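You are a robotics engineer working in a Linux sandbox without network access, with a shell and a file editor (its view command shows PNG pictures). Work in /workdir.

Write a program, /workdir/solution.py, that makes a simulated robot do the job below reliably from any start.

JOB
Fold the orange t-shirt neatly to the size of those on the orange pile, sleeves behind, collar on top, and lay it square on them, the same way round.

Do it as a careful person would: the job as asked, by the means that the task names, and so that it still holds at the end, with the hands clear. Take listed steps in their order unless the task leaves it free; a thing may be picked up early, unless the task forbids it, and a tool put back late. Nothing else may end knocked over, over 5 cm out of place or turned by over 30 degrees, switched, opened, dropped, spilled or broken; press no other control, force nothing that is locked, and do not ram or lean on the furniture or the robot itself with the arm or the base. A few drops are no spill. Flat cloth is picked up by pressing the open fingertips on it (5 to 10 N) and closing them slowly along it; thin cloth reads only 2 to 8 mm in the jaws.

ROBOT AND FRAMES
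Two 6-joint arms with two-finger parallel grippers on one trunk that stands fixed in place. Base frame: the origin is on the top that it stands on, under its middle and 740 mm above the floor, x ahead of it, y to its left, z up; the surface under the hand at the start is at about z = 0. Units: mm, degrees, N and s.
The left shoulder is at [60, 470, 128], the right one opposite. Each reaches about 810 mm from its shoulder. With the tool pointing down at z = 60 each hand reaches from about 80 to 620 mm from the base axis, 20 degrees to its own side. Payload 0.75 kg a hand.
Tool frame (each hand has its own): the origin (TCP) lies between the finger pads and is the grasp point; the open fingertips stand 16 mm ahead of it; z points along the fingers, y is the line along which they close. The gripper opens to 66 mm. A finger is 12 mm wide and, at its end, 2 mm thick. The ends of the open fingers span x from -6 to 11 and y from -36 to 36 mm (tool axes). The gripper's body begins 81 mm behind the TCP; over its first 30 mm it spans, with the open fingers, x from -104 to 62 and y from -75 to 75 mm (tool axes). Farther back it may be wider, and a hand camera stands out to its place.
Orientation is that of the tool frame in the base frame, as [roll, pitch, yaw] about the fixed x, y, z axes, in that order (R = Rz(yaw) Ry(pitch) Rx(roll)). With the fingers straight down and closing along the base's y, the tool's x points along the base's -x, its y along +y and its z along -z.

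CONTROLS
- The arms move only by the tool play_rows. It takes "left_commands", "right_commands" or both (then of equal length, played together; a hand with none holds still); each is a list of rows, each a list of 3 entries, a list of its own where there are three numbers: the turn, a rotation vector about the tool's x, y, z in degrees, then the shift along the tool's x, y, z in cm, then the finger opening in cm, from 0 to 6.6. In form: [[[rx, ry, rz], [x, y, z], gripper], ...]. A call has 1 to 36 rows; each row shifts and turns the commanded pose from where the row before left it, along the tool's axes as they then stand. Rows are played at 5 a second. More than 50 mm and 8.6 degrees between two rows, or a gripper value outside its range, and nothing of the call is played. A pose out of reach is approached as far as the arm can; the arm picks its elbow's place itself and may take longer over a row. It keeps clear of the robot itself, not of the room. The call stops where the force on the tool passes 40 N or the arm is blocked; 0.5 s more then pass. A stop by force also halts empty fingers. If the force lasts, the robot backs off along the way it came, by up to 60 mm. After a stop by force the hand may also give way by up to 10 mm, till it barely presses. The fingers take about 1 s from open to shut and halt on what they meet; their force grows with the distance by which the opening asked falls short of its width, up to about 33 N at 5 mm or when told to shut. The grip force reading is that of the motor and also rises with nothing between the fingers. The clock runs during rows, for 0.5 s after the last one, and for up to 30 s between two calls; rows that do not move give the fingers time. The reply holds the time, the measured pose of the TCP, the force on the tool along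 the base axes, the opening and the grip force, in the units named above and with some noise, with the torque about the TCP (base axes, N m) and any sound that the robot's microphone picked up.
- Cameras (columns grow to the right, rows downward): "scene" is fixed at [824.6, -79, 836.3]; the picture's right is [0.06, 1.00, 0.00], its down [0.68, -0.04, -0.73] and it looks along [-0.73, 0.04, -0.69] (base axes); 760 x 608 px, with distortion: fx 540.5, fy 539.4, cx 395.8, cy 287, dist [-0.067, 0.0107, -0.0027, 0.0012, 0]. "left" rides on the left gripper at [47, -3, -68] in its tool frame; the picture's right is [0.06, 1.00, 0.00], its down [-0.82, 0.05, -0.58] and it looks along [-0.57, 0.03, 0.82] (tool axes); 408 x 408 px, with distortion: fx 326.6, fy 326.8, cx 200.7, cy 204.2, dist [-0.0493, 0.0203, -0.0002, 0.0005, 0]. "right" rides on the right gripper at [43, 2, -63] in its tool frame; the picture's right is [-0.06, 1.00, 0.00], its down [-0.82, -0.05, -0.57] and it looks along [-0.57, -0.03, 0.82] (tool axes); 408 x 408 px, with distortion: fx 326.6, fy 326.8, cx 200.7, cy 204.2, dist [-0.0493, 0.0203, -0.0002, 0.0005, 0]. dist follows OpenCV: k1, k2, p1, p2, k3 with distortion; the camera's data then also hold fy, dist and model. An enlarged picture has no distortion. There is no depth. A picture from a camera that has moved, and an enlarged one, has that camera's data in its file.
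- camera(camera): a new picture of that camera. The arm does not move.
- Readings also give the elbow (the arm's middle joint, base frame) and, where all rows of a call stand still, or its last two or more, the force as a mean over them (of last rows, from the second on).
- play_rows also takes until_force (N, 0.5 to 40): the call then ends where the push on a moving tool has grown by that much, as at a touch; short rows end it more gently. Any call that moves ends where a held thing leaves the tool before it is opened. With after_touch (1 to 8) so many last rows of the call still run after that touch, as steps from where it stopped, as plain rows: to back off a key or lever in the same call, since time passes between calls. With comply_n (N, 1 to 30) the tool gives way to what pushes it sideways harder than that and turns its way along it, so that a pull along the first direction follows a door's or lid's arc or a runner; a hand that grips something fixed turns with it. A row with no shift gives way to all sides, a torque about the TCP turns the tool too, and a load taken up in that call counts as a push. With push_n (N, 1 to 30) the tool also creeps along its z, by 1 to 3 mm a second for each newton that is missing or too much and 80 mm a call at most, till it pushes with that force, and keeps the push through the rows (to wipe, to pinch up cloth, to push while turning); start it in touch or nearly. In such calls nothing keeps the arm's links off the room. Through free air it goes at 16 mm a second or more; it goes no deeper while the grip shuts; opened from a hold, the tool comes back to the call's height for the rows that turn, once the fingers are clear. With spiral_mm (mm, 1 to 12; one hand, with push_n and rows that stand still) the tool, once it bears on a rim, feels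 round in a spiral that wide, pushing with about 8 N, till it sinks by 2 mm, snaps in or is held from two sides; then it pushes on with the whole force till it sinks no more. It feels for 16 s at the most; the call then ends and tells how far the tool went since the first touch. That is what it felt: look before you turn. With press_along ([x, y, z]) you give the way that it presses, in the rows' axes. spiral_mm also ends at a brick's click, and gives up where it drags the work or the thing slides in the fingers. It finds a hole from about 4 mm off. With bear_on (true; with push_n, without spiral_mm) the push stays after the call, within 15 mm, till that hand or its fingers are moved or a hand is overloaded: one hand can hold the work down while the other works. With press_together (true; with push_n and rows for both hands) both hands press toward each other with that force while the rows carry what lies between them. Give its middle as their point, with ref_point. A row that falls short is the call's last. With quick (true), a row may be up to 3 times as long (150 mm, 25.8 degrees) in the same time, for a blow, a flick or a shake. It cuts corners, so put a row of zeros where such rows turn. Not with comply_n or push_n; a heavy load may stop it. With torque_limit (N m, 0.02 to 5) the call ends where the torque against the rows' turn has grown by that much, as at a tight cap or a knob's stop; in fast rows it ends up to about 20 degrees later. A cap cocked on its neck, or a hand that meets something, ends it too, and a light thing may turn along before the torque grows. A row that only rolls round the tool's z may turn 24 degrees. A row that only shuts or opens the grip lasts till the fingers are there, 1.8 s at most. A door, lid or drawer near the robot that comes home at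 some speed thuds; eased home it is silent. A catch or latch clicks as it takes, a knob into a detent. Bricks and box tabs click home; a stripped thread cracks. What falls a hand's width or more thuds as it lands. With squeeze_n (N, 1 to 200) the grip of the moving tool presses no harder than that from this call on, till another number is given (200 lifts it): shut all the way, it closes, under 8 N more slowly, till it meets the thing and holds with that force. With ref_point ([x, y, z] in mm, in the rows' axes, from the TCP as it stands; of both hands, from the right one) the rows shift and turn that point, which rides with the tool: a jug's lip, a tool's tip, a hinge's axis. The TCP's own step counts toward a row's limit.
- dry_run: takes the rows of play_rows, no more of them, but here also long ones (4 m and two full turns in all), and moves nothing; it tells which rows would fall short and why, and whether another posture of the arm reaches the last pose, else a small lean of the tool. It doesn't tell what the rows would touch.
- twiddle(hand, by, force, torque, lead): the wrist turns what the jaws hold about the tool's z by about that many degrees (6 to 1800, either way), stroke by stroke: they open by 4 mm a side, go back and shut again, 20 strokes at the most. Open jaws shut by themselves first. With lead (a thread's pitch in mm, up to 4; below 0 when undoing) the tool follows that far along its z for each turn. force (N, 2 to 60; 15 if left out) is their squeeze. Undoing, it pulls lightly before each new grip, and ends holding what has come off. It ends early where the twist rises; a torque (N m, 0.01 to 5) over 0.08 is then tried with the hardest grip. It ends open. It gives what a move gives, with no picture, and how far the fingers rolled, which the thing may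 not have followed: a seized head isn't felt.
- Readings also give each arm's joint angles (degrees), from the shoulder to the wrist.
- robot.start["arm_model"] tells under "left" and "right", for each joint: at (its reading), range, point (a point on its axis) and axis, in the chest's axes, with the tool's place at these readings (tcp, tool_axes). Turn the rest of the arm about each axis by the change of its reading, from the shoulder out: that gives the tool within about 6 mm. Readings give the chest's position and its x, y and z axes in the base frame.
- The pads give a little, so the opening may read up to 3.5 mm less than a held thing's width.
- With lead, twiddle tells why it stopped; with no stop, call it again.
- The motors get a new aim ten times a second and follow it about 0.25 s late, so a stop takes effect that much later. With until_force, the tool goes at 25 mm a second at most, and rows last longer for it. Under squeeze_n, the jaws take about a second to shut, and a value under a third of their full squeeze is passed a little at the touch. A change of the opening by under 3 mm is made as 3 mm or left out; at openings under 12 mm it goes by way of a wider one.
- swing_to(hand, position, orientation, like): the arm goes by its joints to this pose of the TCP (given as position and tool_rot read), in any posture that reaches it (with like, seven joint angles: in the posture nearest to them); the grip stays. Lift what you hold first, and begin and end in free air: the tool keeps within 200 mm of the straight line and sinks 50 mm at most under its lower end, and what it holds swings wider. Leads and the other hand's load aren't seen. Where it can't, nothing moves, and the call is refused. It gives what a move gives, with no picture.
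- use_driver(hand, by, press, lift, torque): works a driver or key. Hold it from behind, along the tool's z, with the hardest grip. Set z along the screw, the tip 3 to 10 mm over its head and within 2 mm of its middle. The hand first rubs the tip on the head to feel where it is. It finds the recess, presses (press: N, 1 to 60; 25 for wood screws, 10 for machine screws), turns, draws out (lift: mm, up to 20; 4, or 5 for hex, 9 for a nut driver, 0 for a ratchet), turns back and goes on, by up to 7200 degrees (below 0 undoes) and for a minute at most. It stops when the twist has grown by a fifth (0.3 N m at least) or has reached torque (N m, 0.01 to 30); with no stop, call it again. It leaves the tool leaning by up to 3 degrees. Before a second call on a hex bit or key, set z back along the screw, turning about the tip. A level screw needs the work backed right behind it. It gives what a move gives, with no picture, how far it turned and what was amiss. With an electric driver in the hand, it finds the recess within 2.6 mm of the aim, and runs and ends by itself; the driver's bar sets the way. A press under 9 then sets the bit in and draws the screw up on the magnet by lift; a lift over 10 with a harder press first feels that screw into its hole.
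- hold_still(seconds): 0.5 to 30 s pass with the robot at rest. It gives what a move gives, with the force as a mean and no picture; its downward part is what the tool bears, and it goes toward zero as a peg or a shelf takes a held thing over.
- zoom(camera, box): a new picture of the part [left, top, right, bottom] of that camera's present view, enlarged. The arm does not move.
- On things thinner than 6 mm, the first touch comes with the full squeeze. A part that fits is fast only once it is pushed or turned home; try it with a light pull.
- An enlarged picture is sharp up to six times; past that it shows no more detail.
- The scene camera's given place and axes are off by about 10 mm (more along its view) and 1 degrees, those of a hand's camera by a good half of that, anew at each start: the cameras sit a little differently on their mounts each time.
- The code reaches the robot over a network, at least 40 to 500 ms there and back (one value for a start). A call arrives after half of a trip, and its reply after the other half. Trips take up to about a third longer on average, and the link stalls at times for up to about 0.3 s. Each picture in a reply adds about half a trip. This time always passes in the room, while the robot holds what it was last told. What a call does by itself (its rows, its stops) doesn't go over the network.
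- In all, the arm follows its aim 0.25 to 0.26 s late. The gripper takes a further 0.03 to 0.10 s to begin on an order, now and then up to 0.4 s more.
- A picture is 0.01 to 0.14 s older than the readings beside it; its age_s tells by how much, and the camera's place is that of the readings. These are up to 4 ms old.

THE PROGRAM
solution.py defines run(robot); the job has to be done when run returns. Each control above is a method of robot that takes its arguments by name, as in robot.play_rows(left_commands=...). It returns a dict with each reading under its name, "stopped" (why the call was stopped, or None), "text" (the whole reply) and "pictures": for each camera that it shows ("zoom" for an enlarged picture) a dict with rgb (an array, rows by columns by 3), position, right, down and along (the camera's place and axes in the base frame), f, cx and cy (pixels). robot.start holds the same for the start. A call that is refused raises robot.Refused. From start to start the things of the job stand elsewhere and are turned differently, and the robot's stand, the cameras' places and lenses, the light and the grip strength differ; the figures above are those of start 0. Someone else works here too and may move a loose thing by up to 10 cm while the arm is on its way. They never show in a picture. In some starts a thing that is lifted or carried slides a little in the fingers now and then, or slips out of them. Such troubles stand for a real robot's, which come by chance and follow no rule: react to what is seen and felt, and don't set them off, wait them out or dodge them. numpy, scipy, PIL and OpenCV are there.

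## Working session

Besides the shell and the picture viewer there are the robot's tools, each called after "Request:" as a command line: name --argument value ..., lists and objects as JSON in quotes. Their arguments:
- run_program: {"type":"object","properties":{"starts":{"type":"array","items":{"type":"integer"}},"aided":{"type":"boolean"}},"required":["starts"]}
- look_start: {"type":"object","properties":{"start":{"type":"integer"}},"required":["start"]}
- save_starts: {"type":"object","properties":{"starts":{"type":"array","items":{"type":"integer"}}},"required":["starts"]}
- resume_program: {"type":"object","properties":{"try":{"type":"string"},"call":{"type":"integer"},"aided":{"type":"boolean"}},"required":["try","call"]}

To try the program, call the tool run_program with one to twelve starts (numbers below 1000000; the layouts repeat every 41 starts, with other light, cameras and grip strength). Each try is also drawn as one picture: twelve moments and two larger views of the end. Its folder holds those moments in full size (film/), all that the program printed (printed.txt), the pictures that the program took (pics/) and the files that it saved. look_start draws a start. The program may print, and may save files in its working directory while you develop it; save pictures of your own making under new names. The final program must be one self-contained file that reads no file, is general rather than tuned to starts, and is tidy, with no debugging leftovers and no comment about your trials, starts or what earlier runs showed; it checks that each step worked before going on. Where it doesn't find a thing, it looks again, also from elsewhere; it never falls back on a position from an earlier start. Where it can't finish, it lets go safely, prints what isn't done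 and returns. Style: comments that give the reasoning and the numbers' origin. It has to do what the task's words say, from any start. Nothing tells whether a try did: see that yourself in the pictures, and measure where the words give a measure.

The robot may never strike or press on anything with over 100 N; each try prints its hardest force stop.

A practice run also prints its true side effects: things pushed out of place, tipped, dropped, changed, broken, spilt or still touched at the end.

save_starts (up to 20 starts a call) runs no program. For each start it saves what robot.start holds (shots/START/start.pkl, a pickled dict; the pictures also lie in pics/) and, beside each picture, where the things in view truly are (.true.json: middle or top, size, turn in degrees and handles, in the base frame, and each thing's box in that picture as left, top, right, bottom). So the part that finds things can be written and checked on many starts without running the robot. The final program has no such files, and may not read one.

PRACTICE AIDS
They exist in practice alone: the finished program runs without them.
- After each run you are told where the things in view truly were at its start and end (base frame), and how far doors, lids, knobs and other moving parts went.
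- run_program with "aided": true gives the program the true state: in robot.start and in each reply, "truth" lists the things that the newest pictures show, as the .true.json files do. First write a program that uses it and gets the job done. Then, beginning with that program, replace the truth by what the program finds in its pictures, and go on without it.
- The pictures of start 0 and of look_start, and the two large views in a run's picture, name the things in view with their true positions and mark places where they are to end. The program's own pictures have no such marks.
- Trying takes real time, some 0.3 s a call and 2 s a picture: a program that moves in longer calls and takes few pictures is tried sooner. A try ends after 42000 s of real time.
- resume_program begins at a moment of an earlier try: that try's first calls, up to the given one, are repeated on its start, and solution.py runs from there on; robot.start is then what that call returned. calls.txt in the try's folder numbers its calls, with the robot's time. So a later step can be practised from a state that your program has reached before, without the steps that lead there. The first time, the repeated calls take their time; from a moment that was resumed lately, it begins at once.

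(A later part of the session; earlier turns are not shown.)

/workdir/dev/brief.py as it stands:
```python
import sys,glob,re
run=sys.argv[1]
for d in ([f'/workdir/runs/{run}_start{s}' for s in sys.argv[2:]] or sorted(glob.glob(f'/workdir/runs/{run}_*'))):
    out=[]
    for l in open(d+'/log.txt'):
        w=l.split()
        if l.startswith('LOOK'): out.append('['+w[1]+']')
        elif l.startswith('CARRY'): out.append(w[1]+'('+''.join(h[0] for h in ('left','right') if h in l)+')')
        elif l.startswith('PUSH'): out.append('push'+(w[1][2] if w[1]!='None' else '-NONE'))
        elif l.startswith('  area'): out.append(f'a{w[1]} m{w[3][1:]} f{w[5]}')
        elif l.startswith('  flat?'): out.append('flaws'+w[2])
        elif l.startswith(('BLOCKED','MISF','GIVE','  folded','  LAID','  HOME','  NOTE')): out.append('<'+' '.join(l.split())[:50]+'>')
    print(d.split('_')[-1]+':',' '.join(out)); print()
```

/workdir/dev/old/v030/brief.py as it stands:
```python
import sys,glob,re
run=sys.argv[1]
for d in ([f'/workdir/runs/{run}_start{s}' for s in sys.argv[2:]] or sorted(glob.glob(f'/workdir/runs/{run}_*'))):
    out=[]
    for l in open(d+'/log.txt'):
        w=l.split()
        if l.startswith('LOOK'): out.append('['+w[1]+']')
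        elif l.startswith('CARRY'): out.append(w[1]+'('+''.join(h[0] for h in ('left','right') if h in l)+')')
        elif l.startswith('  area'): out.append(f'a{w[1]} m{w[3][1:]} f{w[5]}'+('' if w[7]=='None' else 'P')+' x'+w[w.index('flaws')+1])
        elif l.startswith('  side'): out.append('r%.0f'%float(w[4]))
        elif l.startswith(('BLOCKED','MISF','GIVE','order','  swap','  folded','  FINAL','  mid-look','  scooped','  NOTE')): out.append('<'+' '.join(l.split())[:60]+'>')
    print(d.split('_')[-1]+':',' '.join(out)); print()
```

Request:
run_program --starts '[145,186,153,96,125,85,73,80,53,60,51,61]'

```text
start 145: the program ran to its end; ended at 2016 s after 811 calls; force stops 0; side effects: none; picture: runs/045_start145/film.png
truly, at the start (base frame, mm): orange t-shirt middle [193.0, -220.0, 28.0], its own corners (two of the hem, then the upper outer ends) [[243.0, -262.0, 2.0], [253.0, -171.0, 2.0], [237.0, -134.0, 1.0], [199.0, -313.0, 1.0]], the middle of its top edge [111.0, -160.0, 2.0], 20% lying open
truly, at the end (base frame, mm): orange t-shirt middle [304.0, 94.0, 57.0], its own corners (two of the hem, then the upper outer ends) [[312.0, 20.0, 51.0], [309.0, 95.0, 52.0], [330.0, 176.0, 56.0], [244.0, 65.0, 53.0]], the middle of its top edge [201.0, 120.0, 43.0], 27% lying open; folded orange t-shirt middle [281.0, 98.0, 31.0], turned 75.0 degrees; folded orange t-shirt middle [279.0, 104.0, 10.0], turned 75.0 degrees

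start 186: the program ran to its end; ended at 795 s after 379 calls; force stops 0; side effects: none; picture: runs/045_start186/film.png
truly, at the start (base frame, mm): orange t-shirt middle [193.0, -220.0, 28.0], its own corners (two of the hem, then the upper outer ends) [[243.0, -262.0, 2.0], [253.0, -171.0, 2.0], [237.0, -134.0, 1.0], [199.0, -313.0, 1.0]], the middle of its top edge [111.0, -160.0, 2.0], 20% lying open
truly, at the end (base frame, mm): orange t-shirt middle [279.0, 98.0, 57.0], its own corners (two of the hem, then the upper outer ends) [[245.0, 112.0, 60.0], [261.0, 170.0, 61.0], [279.0, 195.0, 49.0], [203.0, 37.0, 51.0]], the middle of its top edge [178.0, 134.0, 43.0], 28% lying open; folded orange t-shirt middle [260.0, 106.0, 31.0], turned 73.0 degrees; folded orange t-shirt middle [258.0, 109.0, 10.0], turned 74.0 degrees

start 153: the program ran to its end; ended at 1060 s after 438 calls; force stops 0; side effects: none; picture: runs/045_start153/film.png
truly, at the start (base frame, mm): orange t-shirt middle [214.0, -77.0, 28.0], its own corners (two of the hem, then the upper outer ends) [[279.0, -87.0, 2.0], [240.0, -4.0, 2.0], [207.0, 19.0, 1.0], [268.0, -154.0, 1.0]], the middle of its top edge [113.0, -68.0, 2.0], 20% lying open; folded orange t-shirt middle [246.0, 280.0, 31.0], turned 118.0 degrees; folded orange t-shirt middle [244.0, 291.0, 10.0], turned 116.0 degrees
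truly, at the end (base frame, mm): orange t-shirt middle [260.0, 286.0, 58.0], its own corners (two of the hem, then the upper outer ends) [[266.0, 257.0, 48.0], [188.0, 261.0, 52.0], [204.0, 310.0, 66.0], [264.0, 240.0, 64.0]], the middle of its top edge [173.0, 221.0, 43.0], 27% lying open; folded orange t-shirt middle [249.0, 279.0, 31.0], turned 124.0 degrees; folded orange t-shirt middle [248.0, 279.0, 10.0], turned 124.0 degrees

start 96: the program ran to its end; ended at 2917 s after 1214 calls; force stops 0; side effects: none; picture: runs/045_start96/film.png
truly, at the start (base frame, mm): orange t-shirt middle [252.0, -60.0, 28.0], its own corners (two of the hem, then the upper outer ends) [[312.0, -86.0, 2.0], [296.0, 4.0, 2.0], [270.0, 35.0, 1.0], [284.0, -147.0, 1.0]], the middle of its top edge [157.0, -25.0, 2.0], 20% lying open; folded orange t-shirt middle [243.0, 215.0, 31.0], turned 87.0 degrees; folded orange t-shirt middle [245.0, 226.0, 10.0], turned 84.0 degrees
truly, at the end (base frame, mm): orange t-shirt middle [263.0, 203.0, 55.0], its own corners (two of the hem, then the upper outer ends) [[183.0, 142.0, 49.0], [177.0, 282.0, 45.0], [228.0, 230.0, 46.0], [273.0, 142.0, 54.0]], the middle of its top edge [154.0, 190.0, 43.0], 27% lying open; folded orange t-shirt middle [249.0, 207.0, 31.0], turned 91.0 degrees

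start 125: the program ran to its end; ended at 706 s after 331 calls; force stops 0; side effects: none; picture: runs/045_start125/film.png
truly, at the start (base frame, mm): orange t-shirt middle [366.0, -32.0, 28.0], its own corners (two of the hem, then the upper outer ends) [[424.0, -61.0, 2.0], [413.0, 30.0, 2.0], [388.0, 62.0, 1.0], [393.0, -121.0, 1.0]], the middle of its top edge [272.0, 7.0, 2.0], 20% lying open; folded orange t-shirt middle [310.0, 346.0, 31.0], turned 61.0 degrees; folded orange t-shirt middle [317.0, 348.0, 10.0], turned 59.0 degrees
truly, at the end (base frame, mm): orange t-shirt middle [316.0, 353.0, 57.0], its own corners (two of the hem, then the upper outer ends) [[221.0, 356.0, 52.0], [271.0, 405.0, 53.0], [317.0, 417.0, 61.0], [261.0, 301.0, 59.0]], the middle of its top edge [216.0, 392.0, 43.0], 26% lying open; folded orange t-shirt middle [304.0, 359.0, 31.0], turned 60.0 degrees; folded orange t-shirt middle [309.0, 357.0, 10.0], turned 58.0 degrees

start 85: the program ran to its end; ended at 759 s after 383 calls; force stops 0; side effects: none; picture: runs/045_start85/film.png
truly, at the start (base frame, mm): orange t-shirt middle [371.0, -69.0, 28.0], its own corners (two of the hem, then the upper outer ends) [[427.0, -104.0, 2.0], [424.0, -12.0, 2.0], [403.0, 23.0, 1.0], [390.0, -160.0, 1.0]], the middle of its top edge [282.0, -21.0, 2.0], 21% lying open; folded orange t-shirt middle [304.0, 364.0, 31.0], turned 63.0 degrees; folded orange t-shirt middle [311.0, 366.0, 10.0], turned 61.0 degrees
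truly, at the end (base frame, mm): orange t-shirt middle [325.0, 366.0, 56.0], its own corners (two of the hem, then the upper outer ends) [[246.0, 383.0, 52.0], [285.0, 431.0, 54.0], [312.0, 436.0, 62.0], [281.0, 326.0, 57.0]], the middle of its top edge [233.0, 417.0, 43.0], 26% lying open; folded orange t-shirt middle [313.0, 369.0, 31.0], turned 58.0 degrees; folded orange t-shirt middle [311.0, 369.0, 10.0], turned 56.0 degrees

start 73: the program ran to its end; ended at 1117 s after 496 calls; force stops 0; side effects: none; picture: runs/045_start73/film.png
truly, at the start (base frame, mm): orange t-shirt middle [423.0, -18.0, 28.0], its own corners (two of the hem, then the upper outer ends) [[488.0, -30.0, 2.0], [451.0, 54.0, 2.0], [418.0, 79.0, 1.0], [475.0, -96.0, 1.0]], the middle of its top edge [322.0, -7.0, 2.0], 20% lying open; folded orange t-shirt middle [322.0, 357.0, 31.0], turned 68.0 degrees; folded orange t-shirt middle [327.0, 359.0, 10.0], turned 65.0 degrees
truly, at the end (base frame, mm): orange t-shirt middle [351.0, 361.0, 58.0], its own corners (two of the hem, then the upper outer ends) [[276.0, 333.0, 54.0], [334.0, 404.0, 51.0], [342.0, 424.0, 66.0], [284.0, 311.0, 63.0]], the middle of its top edge [253.0, 387.0, 43.0], 25% lying open; folded orange t-shirt middle [343.0, 368.0, 31.0], turned 73.0 degrees; folded orange t-shirt middle [345.0, 369.0, 10.0], turned 70.0 degrees

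start 80: the program ran to its end; ended at 1064 s after 527 calls; force stops 0; side effects: none; picture: runs/045_start80/film.png
truly, at the start (base frame, mm): orange t-shirt middle [136.0, 228.0, 28.0], its own corners (two of the hem, then the upper outer ends) [[79.0, 259.0, 2.0], [87.0, 168.0, 2.0], [111.0, 135.0, 1.0], [111.0, 318.0, 1.0]], the middle of its top edge [229.0, 187.0, 2.0], 20% lying open; folded orange t-shirt middle [222.0, -189.0, 31.0], turned -73.0 degrees; folded orange t-shirt middle [225.0, -193.0, 10.0], turned -76.0 degrees
truly, at the end (base frame, mm): orange t-shirt middle [192.0, -210.0, 56.0], its own corners (two of the hem, then the upper outer ends) [[282.0, -162.0, 49.0], [254.0, -284.0, 57.0], [252.0, -223.0, 47.0], [161.0, -120.0, 35.0]], the middle of its top edge [288.0, -212.0, 47.0], 25% lying open; folded orange t-shirt middle [214.0, -208.0, 31.0], turned -78.0 degrees; folded orange t-shirt middle [223.0, -201.0, 10.0], turned -83.0 degrees

start 53: the program ran to its end; ended at 891 s after 441 calls; force stops 1, the hardest at 48 N; side effects: none; picture: runs/045_start53/film.png
truly, at the start (base frame, mm): orange t-shirt middle [110.0, 155.0, 28.0], its own corners (two of the hem, then the upper outer ends) [[46.0, 170.0, 2.0], [79.0, 84.0, 2.0], [110.0, 58.0, 1.0], [62.0, 235.0, 1.0]], the middle of its top edge [210.0, 139.0, 2.0], 21% lying open; folded orange t-shirt middle [191.0, -237.0, 31.0], turned -120.0 degrees; folded orange t-shirt middle [183.0, -239.0, 10.0], turned -123.0 degrees
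truly, at the end (base frame, mm): orange t-shirt middle [164.0, -224.0, 56.0], its own corners (two of the hem, then the upper outer ends) [[239.0, -235.0, 44.0], [165.0, -320.0, 61.0], [153.0, -307.0, 57.0], [212.0, -180.0, 56.0]], the middle of its top edge [240.0, -268.0, 44.0], 26% lying open; folded orange t-shirt middle [175.0, -230.0, 31.0], turned -122.0 degrees; folded orange t-shirt middle [176.0, -229.0, 10.0], turned -124.0 degrees

start 60: the program ran to its end; ended at 947 s after 448 calls; force stops 0; side effects: none; picture: runs/045_start60/film.png
truly, at the start (base frame, mm): orange t-shirt middle [113.0, 195.0, 28.0], its own corners (two of the hem, then the upper outer ends) [[48.0, 186.0, 2.0], [110.0, 117.0, 2.0], [149.0, 105.0, 1.0], [40.0, 252.0, 1.0]], the middle of its top edge [213.0, 217.0, 2.0], 20% lying open; folded orange t-shirt middle [148.0, -205.0, 31.0], turned -62.0 degrees; folded orange t-shirt middle [150.0, -216.0, 10.0], turned -65.0 degrees
truly, at the end (base frame, mm): orange t-shirt middle [136.0, -223.0, 56.0], its own corners (two of the hem, then the upper outer ends) [[202.0, -161.0, 50.0], [199.0, -216.0, 53.0], [207.0, -269.0, 64.0], [99.0, -144.0, 53.0]], the middle of its top edge [231.0, -168.0, 43.0], 27% lying open; folded orange t-shirt middle [146.0, -221.0, 31.0], turned -65.0 degrees; folded orange t-shirt middle [154.0, -217.0, 10.0], turned -71.0 degrees

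start 51: the program ran to its end; ended at 761 s after 321 calls; force stops 0; side effects: none; picture: runs/045_start51/film.png
truly, at the start (base frame, mm): orange t-shirt middle [334.0, -87.0, 28.0], its own corners (two of the hem, then the upper outer ends) [[392.0, -117.0, 2.0], [381.0, -26.0, 2.0], [357.0, 7.0, 1.0], [361.0, -176.0, 1.0]], the middle of its top edge [240.0, -47.0, 2.0], 21% lying open; folded orange t-shirt middle [340.0, 402.0, 31.0], turned 116.0 degrees; folded orange t-shirt middle [338.0, 412.0, 10.0], turned 113.0 degrees
truly, at the end (base frame, mm): orange t-shirt middle [350.0, 408.0, 55.0], its own corners (two of the hem, then the upper outer ends) [[296.0, 343.0, 53.0], [268.0, 400.0, 53.0], [307.0, 447.0, 51.0], [343.0, 339.0, 63.0]], the middle of its top edge [247.0, 364.0, 43.0], 27% lying open; folded orange t-shirt middle [338.0, 407.0, 31.0], turned 111.0 degrees; folded orange t-shirt middle [336.0, 409.0, 10.0], turned 108.0 degrees

start 61: the program ran to its end; ended at 1028 s after 467 calls; force stops 0; side effects: none; picture: runs/045_start61/film.png
truly, at the start (base frame, mm): orange t-shirt middle [330.0, 115.0, 28.0], its own corners (two of the hem, then the upper outer ends) [[389.0, 86.0, 2.0], [377.0, 177.0, 2.0], [352.0, 209.0, 1.0], [358.0, 26.0, 1.0]], the middle of its top edge [236.0, 154.0, 2.0], 21% lying open; folded orange t-shirt middle [333.0, 557.0, 10.0], turned 75.0 degrees
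truly, at the end (base frame, mm): orange t-shirt middle [365.0, 545.0, 57.0], its own corners (two of the hem, then the upper outer ends) [[278.0, 527.0, 53.0], [316.0, 595.0, 59.0], [373.0, 628.0, 43.0], [343.0, 473.0, 47.0]], the middle of its top edge [256.0, 559.0, 43.0], 25% lying open; folded orange t-shirt middle [351.0, 544.0, 31.0], turned 84.0 degrees; folded orange t-shirt middle [351.0, 551.0, 10.0], turned 82.0 degrees
```

```bash
cd /workdir/dev; export OMP_NUM_THREADS=1; python brief.py 045 | fold -w 230; grep "  folded\|LAID\|TROUBLE\|STRAY\|HOME" ../runs/045_*/log.txt | cut -c13-220; cat ../runs/045_*/printed.txt
```

```text
start125: [1] [2] pushl [3] a29 m.47 f1 hang(r) [4] a42 m.58 f-1 hang(r) [5] a46 m.61 f1 ends(lr) [6] a104 m.96 f1 cuffs(lr) [7] a108 m.96 f-1 hem(lr) [8] flaws2 side-1(lr) [9] side+1(lr) [10] cross(lr) [11] <folded 178 x 222 stic
ks 3 square 0.94 flaw 0.21 [ > [12] pushl [13] [14] transfer(lr) [15] <LAID flaw 0.31 175 x 214 sticks 4 [-4. -1.8] 1.2> pushl [16] pushl [17] <HOME 0.67 [305.2 346.3 151.6] [304.3 359.6 150.9]>

start145: [1] [2] pushl [3] pushl [4] a29 m.46 f1 hang(r) [5] a42 m.59 f1 hang(r) [6] a53 m.70 f1 ends(lr) [7] a101 m.96 f-1 cuffs(lr) [8] a111 m.95 f-1 hem(lr) [9] flaws2 side-1(lr) <BLOCKED out of reach> [10] side-1(lr) [11] sid
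e+1(l) [12] side+1(l) [13] side+1(l) [14] side+1(l) [15] side+1(l) [16] <MISFOLDED> a72 m.81 f-1 hang(l) [17] a53 m.68 f-1 ends(lr) [18] a85 m.91 f1 hem(lr) [19] flaws19 a116 m.87 f1 ends(lr) [20] a97 m.95 f1 cuffs(lr) [21] a107 m
.94 f-1 across(lr) [22] a93 m.87 f-1 hem(lr) [23] flaws1 side+1(lr) [24] side-1(r) [25] draw(lr) [26] cross(lr) [27] <folded 206 x 210 sticks 10 square 0.90 flaw 1.20 [> <MISFOLDED> a41 m.65 f1 hang(r) [28] a46 m.62 f-1 hang(l) [2
9] a50 m.66 f-1 ends(lr) [30] a104 m.97 f1 cuffs(lr) [31] a96 m.92 f-1 hem(lr) [32] flaws2 side-1(lr) [33] side+1(l) [34] side+1(l) [35] side+1(l) [36] draw(lr) [37] cross(lr) [38] <folded 194 x 207 sticks 8 square 0.88 flaw 0.73 
[ > [39] pushl [40] [41] transfer(lr) [42] <LAID flaw 0.45 197 x 213 sticks 5 [-3.1 -1.5] -0.5> pushl [43] pushl [44] pushr [45] pushl [46] <HOME 1.07 [267. 102.3 167.2] [286.5 93.5 166.8]>

start153: [1] [2] pushl [3] pushl [4] a30 m.57 f1 hang(r) [5] a45 m.63 f-1 hang(r) [6] a43 m.59 f1 hang(r) [7] a52 m.69 f1 hang(r) [8] a52 m.68 f-1 hang(r) [9] a64 m.75 f-1 ends(lr) [10] a86 m.92 f-1 cuffs(lr) [11] a112 m.90 f1 ac
ross(lr) [12] a93 m.85 f-1 hem(lr) [13] flaws10 side+1(lr) [14] side-1(r) [15] side-1(r) [16] side-1(lr) [17] draw(lr) [18] cross(lr) [19] <folded 193 x 206 sticks 8 square 0.86 flaw 0.76 [2> [20] pushl [21] [22] transfer(lr) [23]
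 <LAID flaw 0.48 189 x 210 sticks 9 [4.8 1.2] 2.4> pushl [24] pushl [25] <HOME 1.05 [ 248.5 280.9 -152.5] [ 257.5 283.1 -143>

start186: [1] [2] pushl [3] pushl [4] a30 m.47 f1 hang(r) [5] a41 m.58 f1 hang(r) [6] a64 m.74 f-1 ends(lr) [7] a100 m.95 f-1 cuffs(lr) [8] a109 m.93 f-1 hem(lr) [9] flaws-1 side-1(lr) [10] side+1(lr) [11] draw(lr) [12] cross(lr) 
[13] <folded 184 x 215 sticks 4 square 0.92 flaw 0.35 [2> [14] pushl [15] [16] transfer(lr) [17] <LAID flaw 0.39 191 x 218 sticks 7 [-7.5 -0.5] 0.8> pushl [18] pushl [19] <HOME 0.46 [265.9 103.8 167.5] [268.2 100.1 163.4]>

start51: [1] [2] a29 m.47 f1 hang(r) [3] a42 m.59 f-1 hang(r) [4] a57 m.72 f1 hang(r) [5] a47 m.64 f1 ends(lr) [6] a100 m.92 f1 cuffs(lr) [7] a107 m.95 f-1 hem(lr) [8] flaws0 side-1(lr) [9] side+1(lr) [10] cross(lr) [11] <folded 1
80 x 219 sticks 2 square 0.93 flaw 0.15 [1> [12] pushl [13] [14] transfer(lr) [15] <LAID flaw 0.34 177 x 221 sticks 6 [-0.6 1.4] 2.7> pushl [16] <HOME 0.19 [ 348.2 399.7 -155.2] [ 345.8 401.4 -157>

start53: [1] [2] pushr [3] pushr <BLOCKED stopped in row 4 (right hand): the force o> [4] pushr [5] pushr [6] a30 m.59 f1 hang(l) [7] a44 m.62 f-1 hang(l) [8] a44 m.59 f-1 ends(lr) [9] a89 m.89 f-1 cuffs(lr) [10] a101 m.92 f-1 acr
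oss(lr) [11] a98 m.86 f-1 hem(lr) [12] flaws3 side-1(lr) [13] side+1(lr) [14] cross(lr) [15] <folded 175 x 226 sticks 7 square 0.92 flaw 0.47 [ > [16] pushr [17] [18] transfer(lr) [19] <LAID flaw 0.19 175 x 219 sticks 4 [-2. -0.7]
 -0.5> pushr [20] pushr [21] pushr [22] <HOME 0.89 [ 185.5 -238.9 -30.3] [ 171.5 -227.9 -32>

start60: [1] [2] pushr [3] pushr [4] pushl [5] pushr [6] pushr [7] a30 m.48 f1 hang(l) [8] a45 m.61 f-1 hang(l) [9] a56 m.70 f-1 ends(lr) [10] a97 m.96 f-1 cuffs(lr) [11] a110 m.91 f-1 across(lr) [12] a92 m.89 f-1 hem(lr) [13] fla
ws5 side+1(lr) [14] side-1(lr) [15] cross(lr) [16] <folded 179 x 222 sticks 5 square 0.92 flaw 0.33 [ > [17] pushr [18] [19] transfer(lr) [20] <LAID flaw 0.21 181 x 221 sticks 4 [ 2.5 -0.3] 0.7> pushr [21] pushr [22] pushl [23] pu
shr [24] <HOME 0.74 [ 139.8 -209.2 27.8] [ 137.3 -223.8 26.4>

start61: [1] [2] a30 m.54 f-1 hang(l) [3] a45 m.63 f1 hang(r) [4] a57 m.73 f-1 ends(lr) [5] a81 m.89 f-1 hem(lr) [6] flaws35 a128 m.86 f-1 hem(lr) [7] flaws26 a129 m.87 f-1 cuffs(lr) [8] a111 m.88 f-1 hem(lr) [9] flaws113 a141 m.9
5 f-1 hem(lr) [10] flaws110 hang(r) [11] a49 m.64 f-1 ends(lr) [12] a90 m.96 f1 cuffs(lr) [13] a96 m.86 f-1 hem(lr) [14] flaws4 side-1(lr) [15] side+1(lr) [16] cross(lr) [17] <folded 162 x 224 sticks 6 square 0.91 flaw 0.97 [ > [1
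8] pushl [19] pushl [20] [21] transfer(lr) [22] <LAID flaw 0.41 168 x 224 sticks 3 [ 0.3 -4.1] -0.8> pushl [23] pushl [24] <HOME 0.96 [329.9 548.1 169.3] [347.7 542.3 178. ]>

start73: [1] [2] pushl [3] a29 m.56 f1 hang(r) [4] a42 m.58 f1 hang(r) [5] a51 m.67 f-1 ends(lr) [6] a91 m.89 f1 cuffs(lr) [7] a103 m.93 f-1 hem(lr) [8] flaws2 side-1(lr) [9] side+1(lr) [10] cross(lr) [11] <folded 193 x 220 sticks
 18 square 0.86 flaw 1.32 [> <MISFOLDED> a40 m.63 f1 hang(r) [12] a44 m.60 f-1 hang(r) [13] a64 m.81 f1 ends(lr) [14] a76 m.88 f1 cuffs(lr) [15] a103 m.82 f1 ends(lr) [16] a81 m.92 f1 across(lr) [17] a85 m.82 f-1 hem(lr) [18] flaw
s12 side-1(lr) [19] side+1(lr) [20] cross(lr) [21] <folded 170 x 215 sticks 8 square 0.90 flaw 0.54 [ > [22] pushl [23] [24] transfer(lr) [25] <LAID flaw 0.26 171 x 214 sticks 5 [ 1.6 -0.6] -0.4> pushl [26] <HOME 1.10 [323.3 357.6
 158.3] [342.8 367.7 160.5]>

start80: [1] [2] pushr [3] pushr [4] pushr [5] pushr [6] a30 m.46 f1 hang(l) [7] a42 m.59 f1 hang(l) [8] a50 m.68 f-1 ends(lr) [9] a63 m.75 f1 apex(lr) [10] a111 m.88 f1 ends(lr) [11] a83 m.82 f-1 apex(lr) [12] a90 m.78 f1 ends(lr
) [13] a106 m.92 f1 cuffs(lr) [14] a111 m.96 f-1 across(lr) [15] a92 m.88 f-1 hem(lr) [16] flaws1 side+1(lr) [17] side-1(lr) [18] cross(lr) [19] <folded 179 x 223 sticks 13 square 0.87 flaw 0.92 [> [20] pushr [21] pushr [22] [23] 
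transfer(lr) [24] <LAID flaw 0.80 174 x 222 sticks 15 [-0.7 -5.3] -2.> pushr [25] pushr [26] pushl [27] pushr [28] <HOME 1.16 [ 224.5 -190.3 16.3] [ 210.8 -209.1 10.9>

start85: [1] [2] pushl [3] a30 m.56 f1 hang(r) [4] a47 m.64 f1 hang(r) [5] a57 m.74 f-1 ends(lr) [6] a91 m.92 f1 cuffs(lr) [7] a98 m.87 f-1 hem(lr) [8] flaws3 side+1(lr) [9] side-1(lr) [10] cross(lr) [11] <folded 170 x 230 sticks 
7 square 0.91 flaw 0.52 [ > [12] pushl [13] pushl [14] [15] transfer(lr) [16] <LAID flaw 0.39 169 x 223 sticks 2 [ 2.6 -5.2] -0.7> pushl [17] pushl [18] pushl [19] pushl [20] <HOME 0.47 [298.8 363.8 154. ] [306.3 369.6 150. ]>

start96: [1] [2] pushl [3] pushl [4] a30 m.46 f1 hang(l) [5] a50 m.67 f-1 hang(r) [6] a72 m.79 f1 hang(r) [7] a56 m.74 f1 hang(r) [8] a56 m.75 f1 hang(r) [9] a46 m.64 f-1 hang(r) [10] a59 m.77 f1 hang(r) [11] a46 m.61 f1 ends(lr) 
[12] a53 m.63 f-1 apex(lr) [13] a121 m.83 f1 hang(l) [14] a58 m.72 f-1 ends(lr) [15] a80 m.90 f1 across(lr) [16] a88 m.82 f1 hem(lr) [17] flaws57 a121 m.82 f1 hang(r) [18] a53 m.68 f1 ends(lr) [19] a86 m.96 f-1 cuffs(lr) [20] a116
 m.90 f-1 hem(lr) [21] flaws-1 side+1(lr) <BLOCKED no cloth in the fingers> [22] side+1(lr) [23] side-1(r) [24] side-1(r) [25] draw(lr) [26] cross(lr) [27] <folded 192 x 224 sticks 16 square 0.87 flaw 1.16 [> <MISFOLDED> a40 m.64 
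f1 hang(r) [28] a37 m.55 f1 hang(r) [29] a52 m.66 f-1 ends(lr) [30] a94 m.92 f1 cuffs(lr) [31] a99 m.89 f-1 across(lr) [32] a95 m.89 f-1 hem(lr) [33] flaws1 side+1(lr) [34] side-1(lr) [35] draw(lr) [36] cross(lr) <BLOCKED no cloth
 in the fingers> [37] cross(lr) [38] <folded 206 x 220 sticks 32 square 0.82 flaw 2.25 [> <MISFOLDED> a42 m.67 f1 hang(r) [39] a41 m.55 f-1 hang(r) [40] a55 m.70 f1 ends(lr) [41] a90 m.86 f1 cuffs(lr) [42] a101 m.92 f-1 across(lr)
 [43] a96 m.88 f-1 hem(lr) [44] flaws-1 side+1(lr) <BLOCKED no cloth in the fingers> [45] side+1(lr) [46] side-1(r) [47] side-1(r) [48] draw(lr) [49] cross(lr) [50] <folded 185 x 225 sticks 20 square 0.81 flaw 1.39 [> <MISFOLDED> 
a38 m.63 f1 hang(r) [51] a41 m.53 f-1 hang(r) [52] a54 m.70 f1 ends(lr) [53] a76 m.81 f1 apex(lr) [54] a90 m.83 f1 hang(r) [55] a67 m.74 f-1 ends(lr) [56] a68 m.72 f-1 apex(lr) [57] a97 m.89 f-1 across(lr) [58] a89 m.85 f-1 hem(lr
) [59] flaws4 side+1(lr) [60] side-1(lr) [61] draw(lr) [62] cross(lr) [63] <folded 187 x 228 sticks 9 square 0.88 flaw 0.66 [1> [64] pushl [65] [66] transfer(lr) [67] <LAID flaw 0.55 188 x 232 sticks 7 [-2.1 8. ] 2.0> pushl [68] p
ushr [69] pushl [70] <HOME 0.83 [239.7 218.6 177.6] [ 247.4 206.2 -174.9>

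start125/log.txt:  folded 178 x 222 sticks 3 square 0.94 flaw 0.21 [ 196.5   -6.  -174.2] print [-24.3   1.8]
start125/log.txt:  LAID flaw 0.31 175 x 214 sticks 4 [-4.  -1.8] 1.2
start125/log.txt:  HOME 0.67 [305.2 346.3 151.6] [304.3 359.6 150.9]
start145/log.txt:TROUBLE stopped in row 7 (left hand): the arm was blocked (upper arm on something outside); the commanded pose is now the measured one []
start145/log.txt:TROUBLE out of reach ['row 2 (row 2: joint 2 at its end (1 is at the shoulder); short by 8.0 mm and 3.0 degrees)']
start145/log.txt:  folded 206 x 210 sticks 10 square 0.90 flaw 1.20 [ 203.1  -12.9 -179.7] print [-27.4  -2.7]
start145/log.txt:  folded 194 x 207 sticks 8 square 0.88 flaw 0.73 [ 199.2   12.4 -177.1] print [-23.    1.3]
start145/log.txt:  LAID flaw 0.45 197 x 213 sticks 5 [-3.1 -1.5] -0.5
start145/log.txt:  HOME 1.07 [267.  102.3 167.2] [286.5  93.5 166.8]
start153/log.txt:  folded 193 x 206 sticks 8 square 0.86 flaw 0.76 [202.2 -24.  171.3] print [-37.3  -3.4]
start153/log.txt:  LAID flaw 0.48 189 x 210 sticks 9 [4.8 1.2] 2.4
start153/log.txt:  HOME 1.05 [ 248.5  280.9 -152.5] [ 257.5  283.1 -143. ]
start186/log.txt:  folded 184 x 215 sticks 4 square 0.92 flaw 0.35 [202.6  -5.7 179.6] print [-23.5   1. ]
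start186/log.txt:  LAID flaw 0.39 191 x 218 sticks 7 [-7.5 -0.5] 0.8
start186/log.txt:  HOME 0.46 [265.9 103.8 167.5] [268.2 100.1 163.4]
start51/log.txt:  folded 180 x 219 sticks 2 square 0.93 flaw 0.15 [196.7  -4.6 178.7] print [-23.9   2.3]
start51/log.txt:  LAID flaw 0.34 177 x 221 sticks 6 [-0.6  1.4] 2.7
start51/log.txt:  HOME 0.19 [ 348.2  399.7 -155.2] [ 345.8  401.4 -157. ]
start53/log.txt:TROUBLE stopped in row 4 (right hand): the force on the tool passed its limit at 48 N (the readings are from after the stop); the commanded pose is now the measured one []
start53/log.txt:  folded 175 x 226 sticks 7 square 0.92 flaw 0.47 [ 199.2   -9.2 -175. ] print [-21.2   2.6]
start53/log.txt:  LAID flaw 0.19 175 x 219 sticks 4 [-2.  -0.7] -0.5
start53/log.txt:  HOME 0.89 [ 185.5 -238.9  -30.3] [ 171.5 -227.9  -32.1]
start60/log.txt:  folded 179 x 222 sticks 5 square 0.92 flaw 0.33 [ 198.2   -1.5 -171.5] print [-25.9   6.3]
start60/log.txt:  LAID flaw 0.21 181 x 221 sticks 4 [ 2.5 -0.3] 0.7
start60/log.txt:  HOME 0.74 [ 139.8 -209.2   27.8] [ 137.3 -223.8   26.4]
start61/log.txt:  folded 162 x 224 sticks 6 square 0.91 flaw 0.97 [ 195.1   -7.9 -174.2] print [-19.6   2.1]
start61/log.txt:  LAID flaw 0.41 168 x 224 sticks 3 [ 0.3 -4.1] -0.8
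start61/log.txt:  HOME 0.96 [329.9 548.1 169.3] [347.7 542.3 178. ]
start73/log.txt:  folded 193 x 220 sticks 18 square 0.86 flaw 1.32 [ 204.9   -8.1 -176.3] print [-25.    0.2]
start73/log.txt:  folded 170 x 215 sticks 8 square 0.90 flaw 0.54 [ 194.     7.9 -177.2] print [-27.7   5.9]
start73/log.txt:  LAID flaw 0.26 171 x 214 sticks 5 [ 1.6 -0.6] -0.4
start73/log.txt:  HOME 1.10 [323.3 357.6 158.3] [342.8 367.7 160.5]
start80/log.txt:  folded 179 x 223 sticks 13 square 0.87 flaw 0.92 [ 201.5   -8.5 -175.8] print [-24.5   4.2]
start80/log.txt:  LAID flaw 0.80 174 x 222 sticks 15 [-0.7 -5.3] -2.3
start80/log.txt:  HOME 1.16 [ 224.5 -190.3   16.3] [ 210.8 -209.1   10.9]
start85/log.txt:  folded 170 x 230 sticks 7 square 0.91 flaw 0.52 [ 190.5  -12.6 -177.2] print [-23.2  -7.7]
start85/log.txt:  LAID flaw 0.39 169 x 223 sticks 2 [ 2.6 -5.2] -0.7
start85/log.txt:  HOME 0.47 [298.8 363.8 154. ] [306.3 369.6 150. ]
start96/log.txt:  folded 192 x 224 sticks 16 square 0.87 flaw 1.16 [ 192.    11.9 -179.8] print [-26.3   9.6]
start96/log.txt:  folded 206 x 220 sticks 32 square 0.82 flaw 2.25 [205.1   7.4 179.3] print [-29.4   1.9]
start96/log.txt:  folded 185 x 225 sticks 20 square 0.81 flaw 1.39 [191.4   1.  178.4] print [-27.9  -2.3]
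start96/log.txt:  folded 187 x 228 sticks 9 square 0.88 flaw 0.66 [198.8   0.1 179.4] print [-16.4   3.1]
start96/log.txt:  LAID flaw 0.55 188 x 232 sticks 7 [-2.1  8. ] 2.0
start96/log.txt:  HOME 0.83 [239.7 218.6 177.6] [ 247.4  206.2 -174.9]
```

```bash
cd /workdir/dev; export OMP_NUM_THREADS=1; A=""; for d in ../runs/045_*; do n=$(grep "LOOK" $d/log.txt | tail -1 | cut -d' ' -f2); A="$A $(basename $d):$n"; done; python big.py 0.7 160 4 $A
```

```text
(no output)
```

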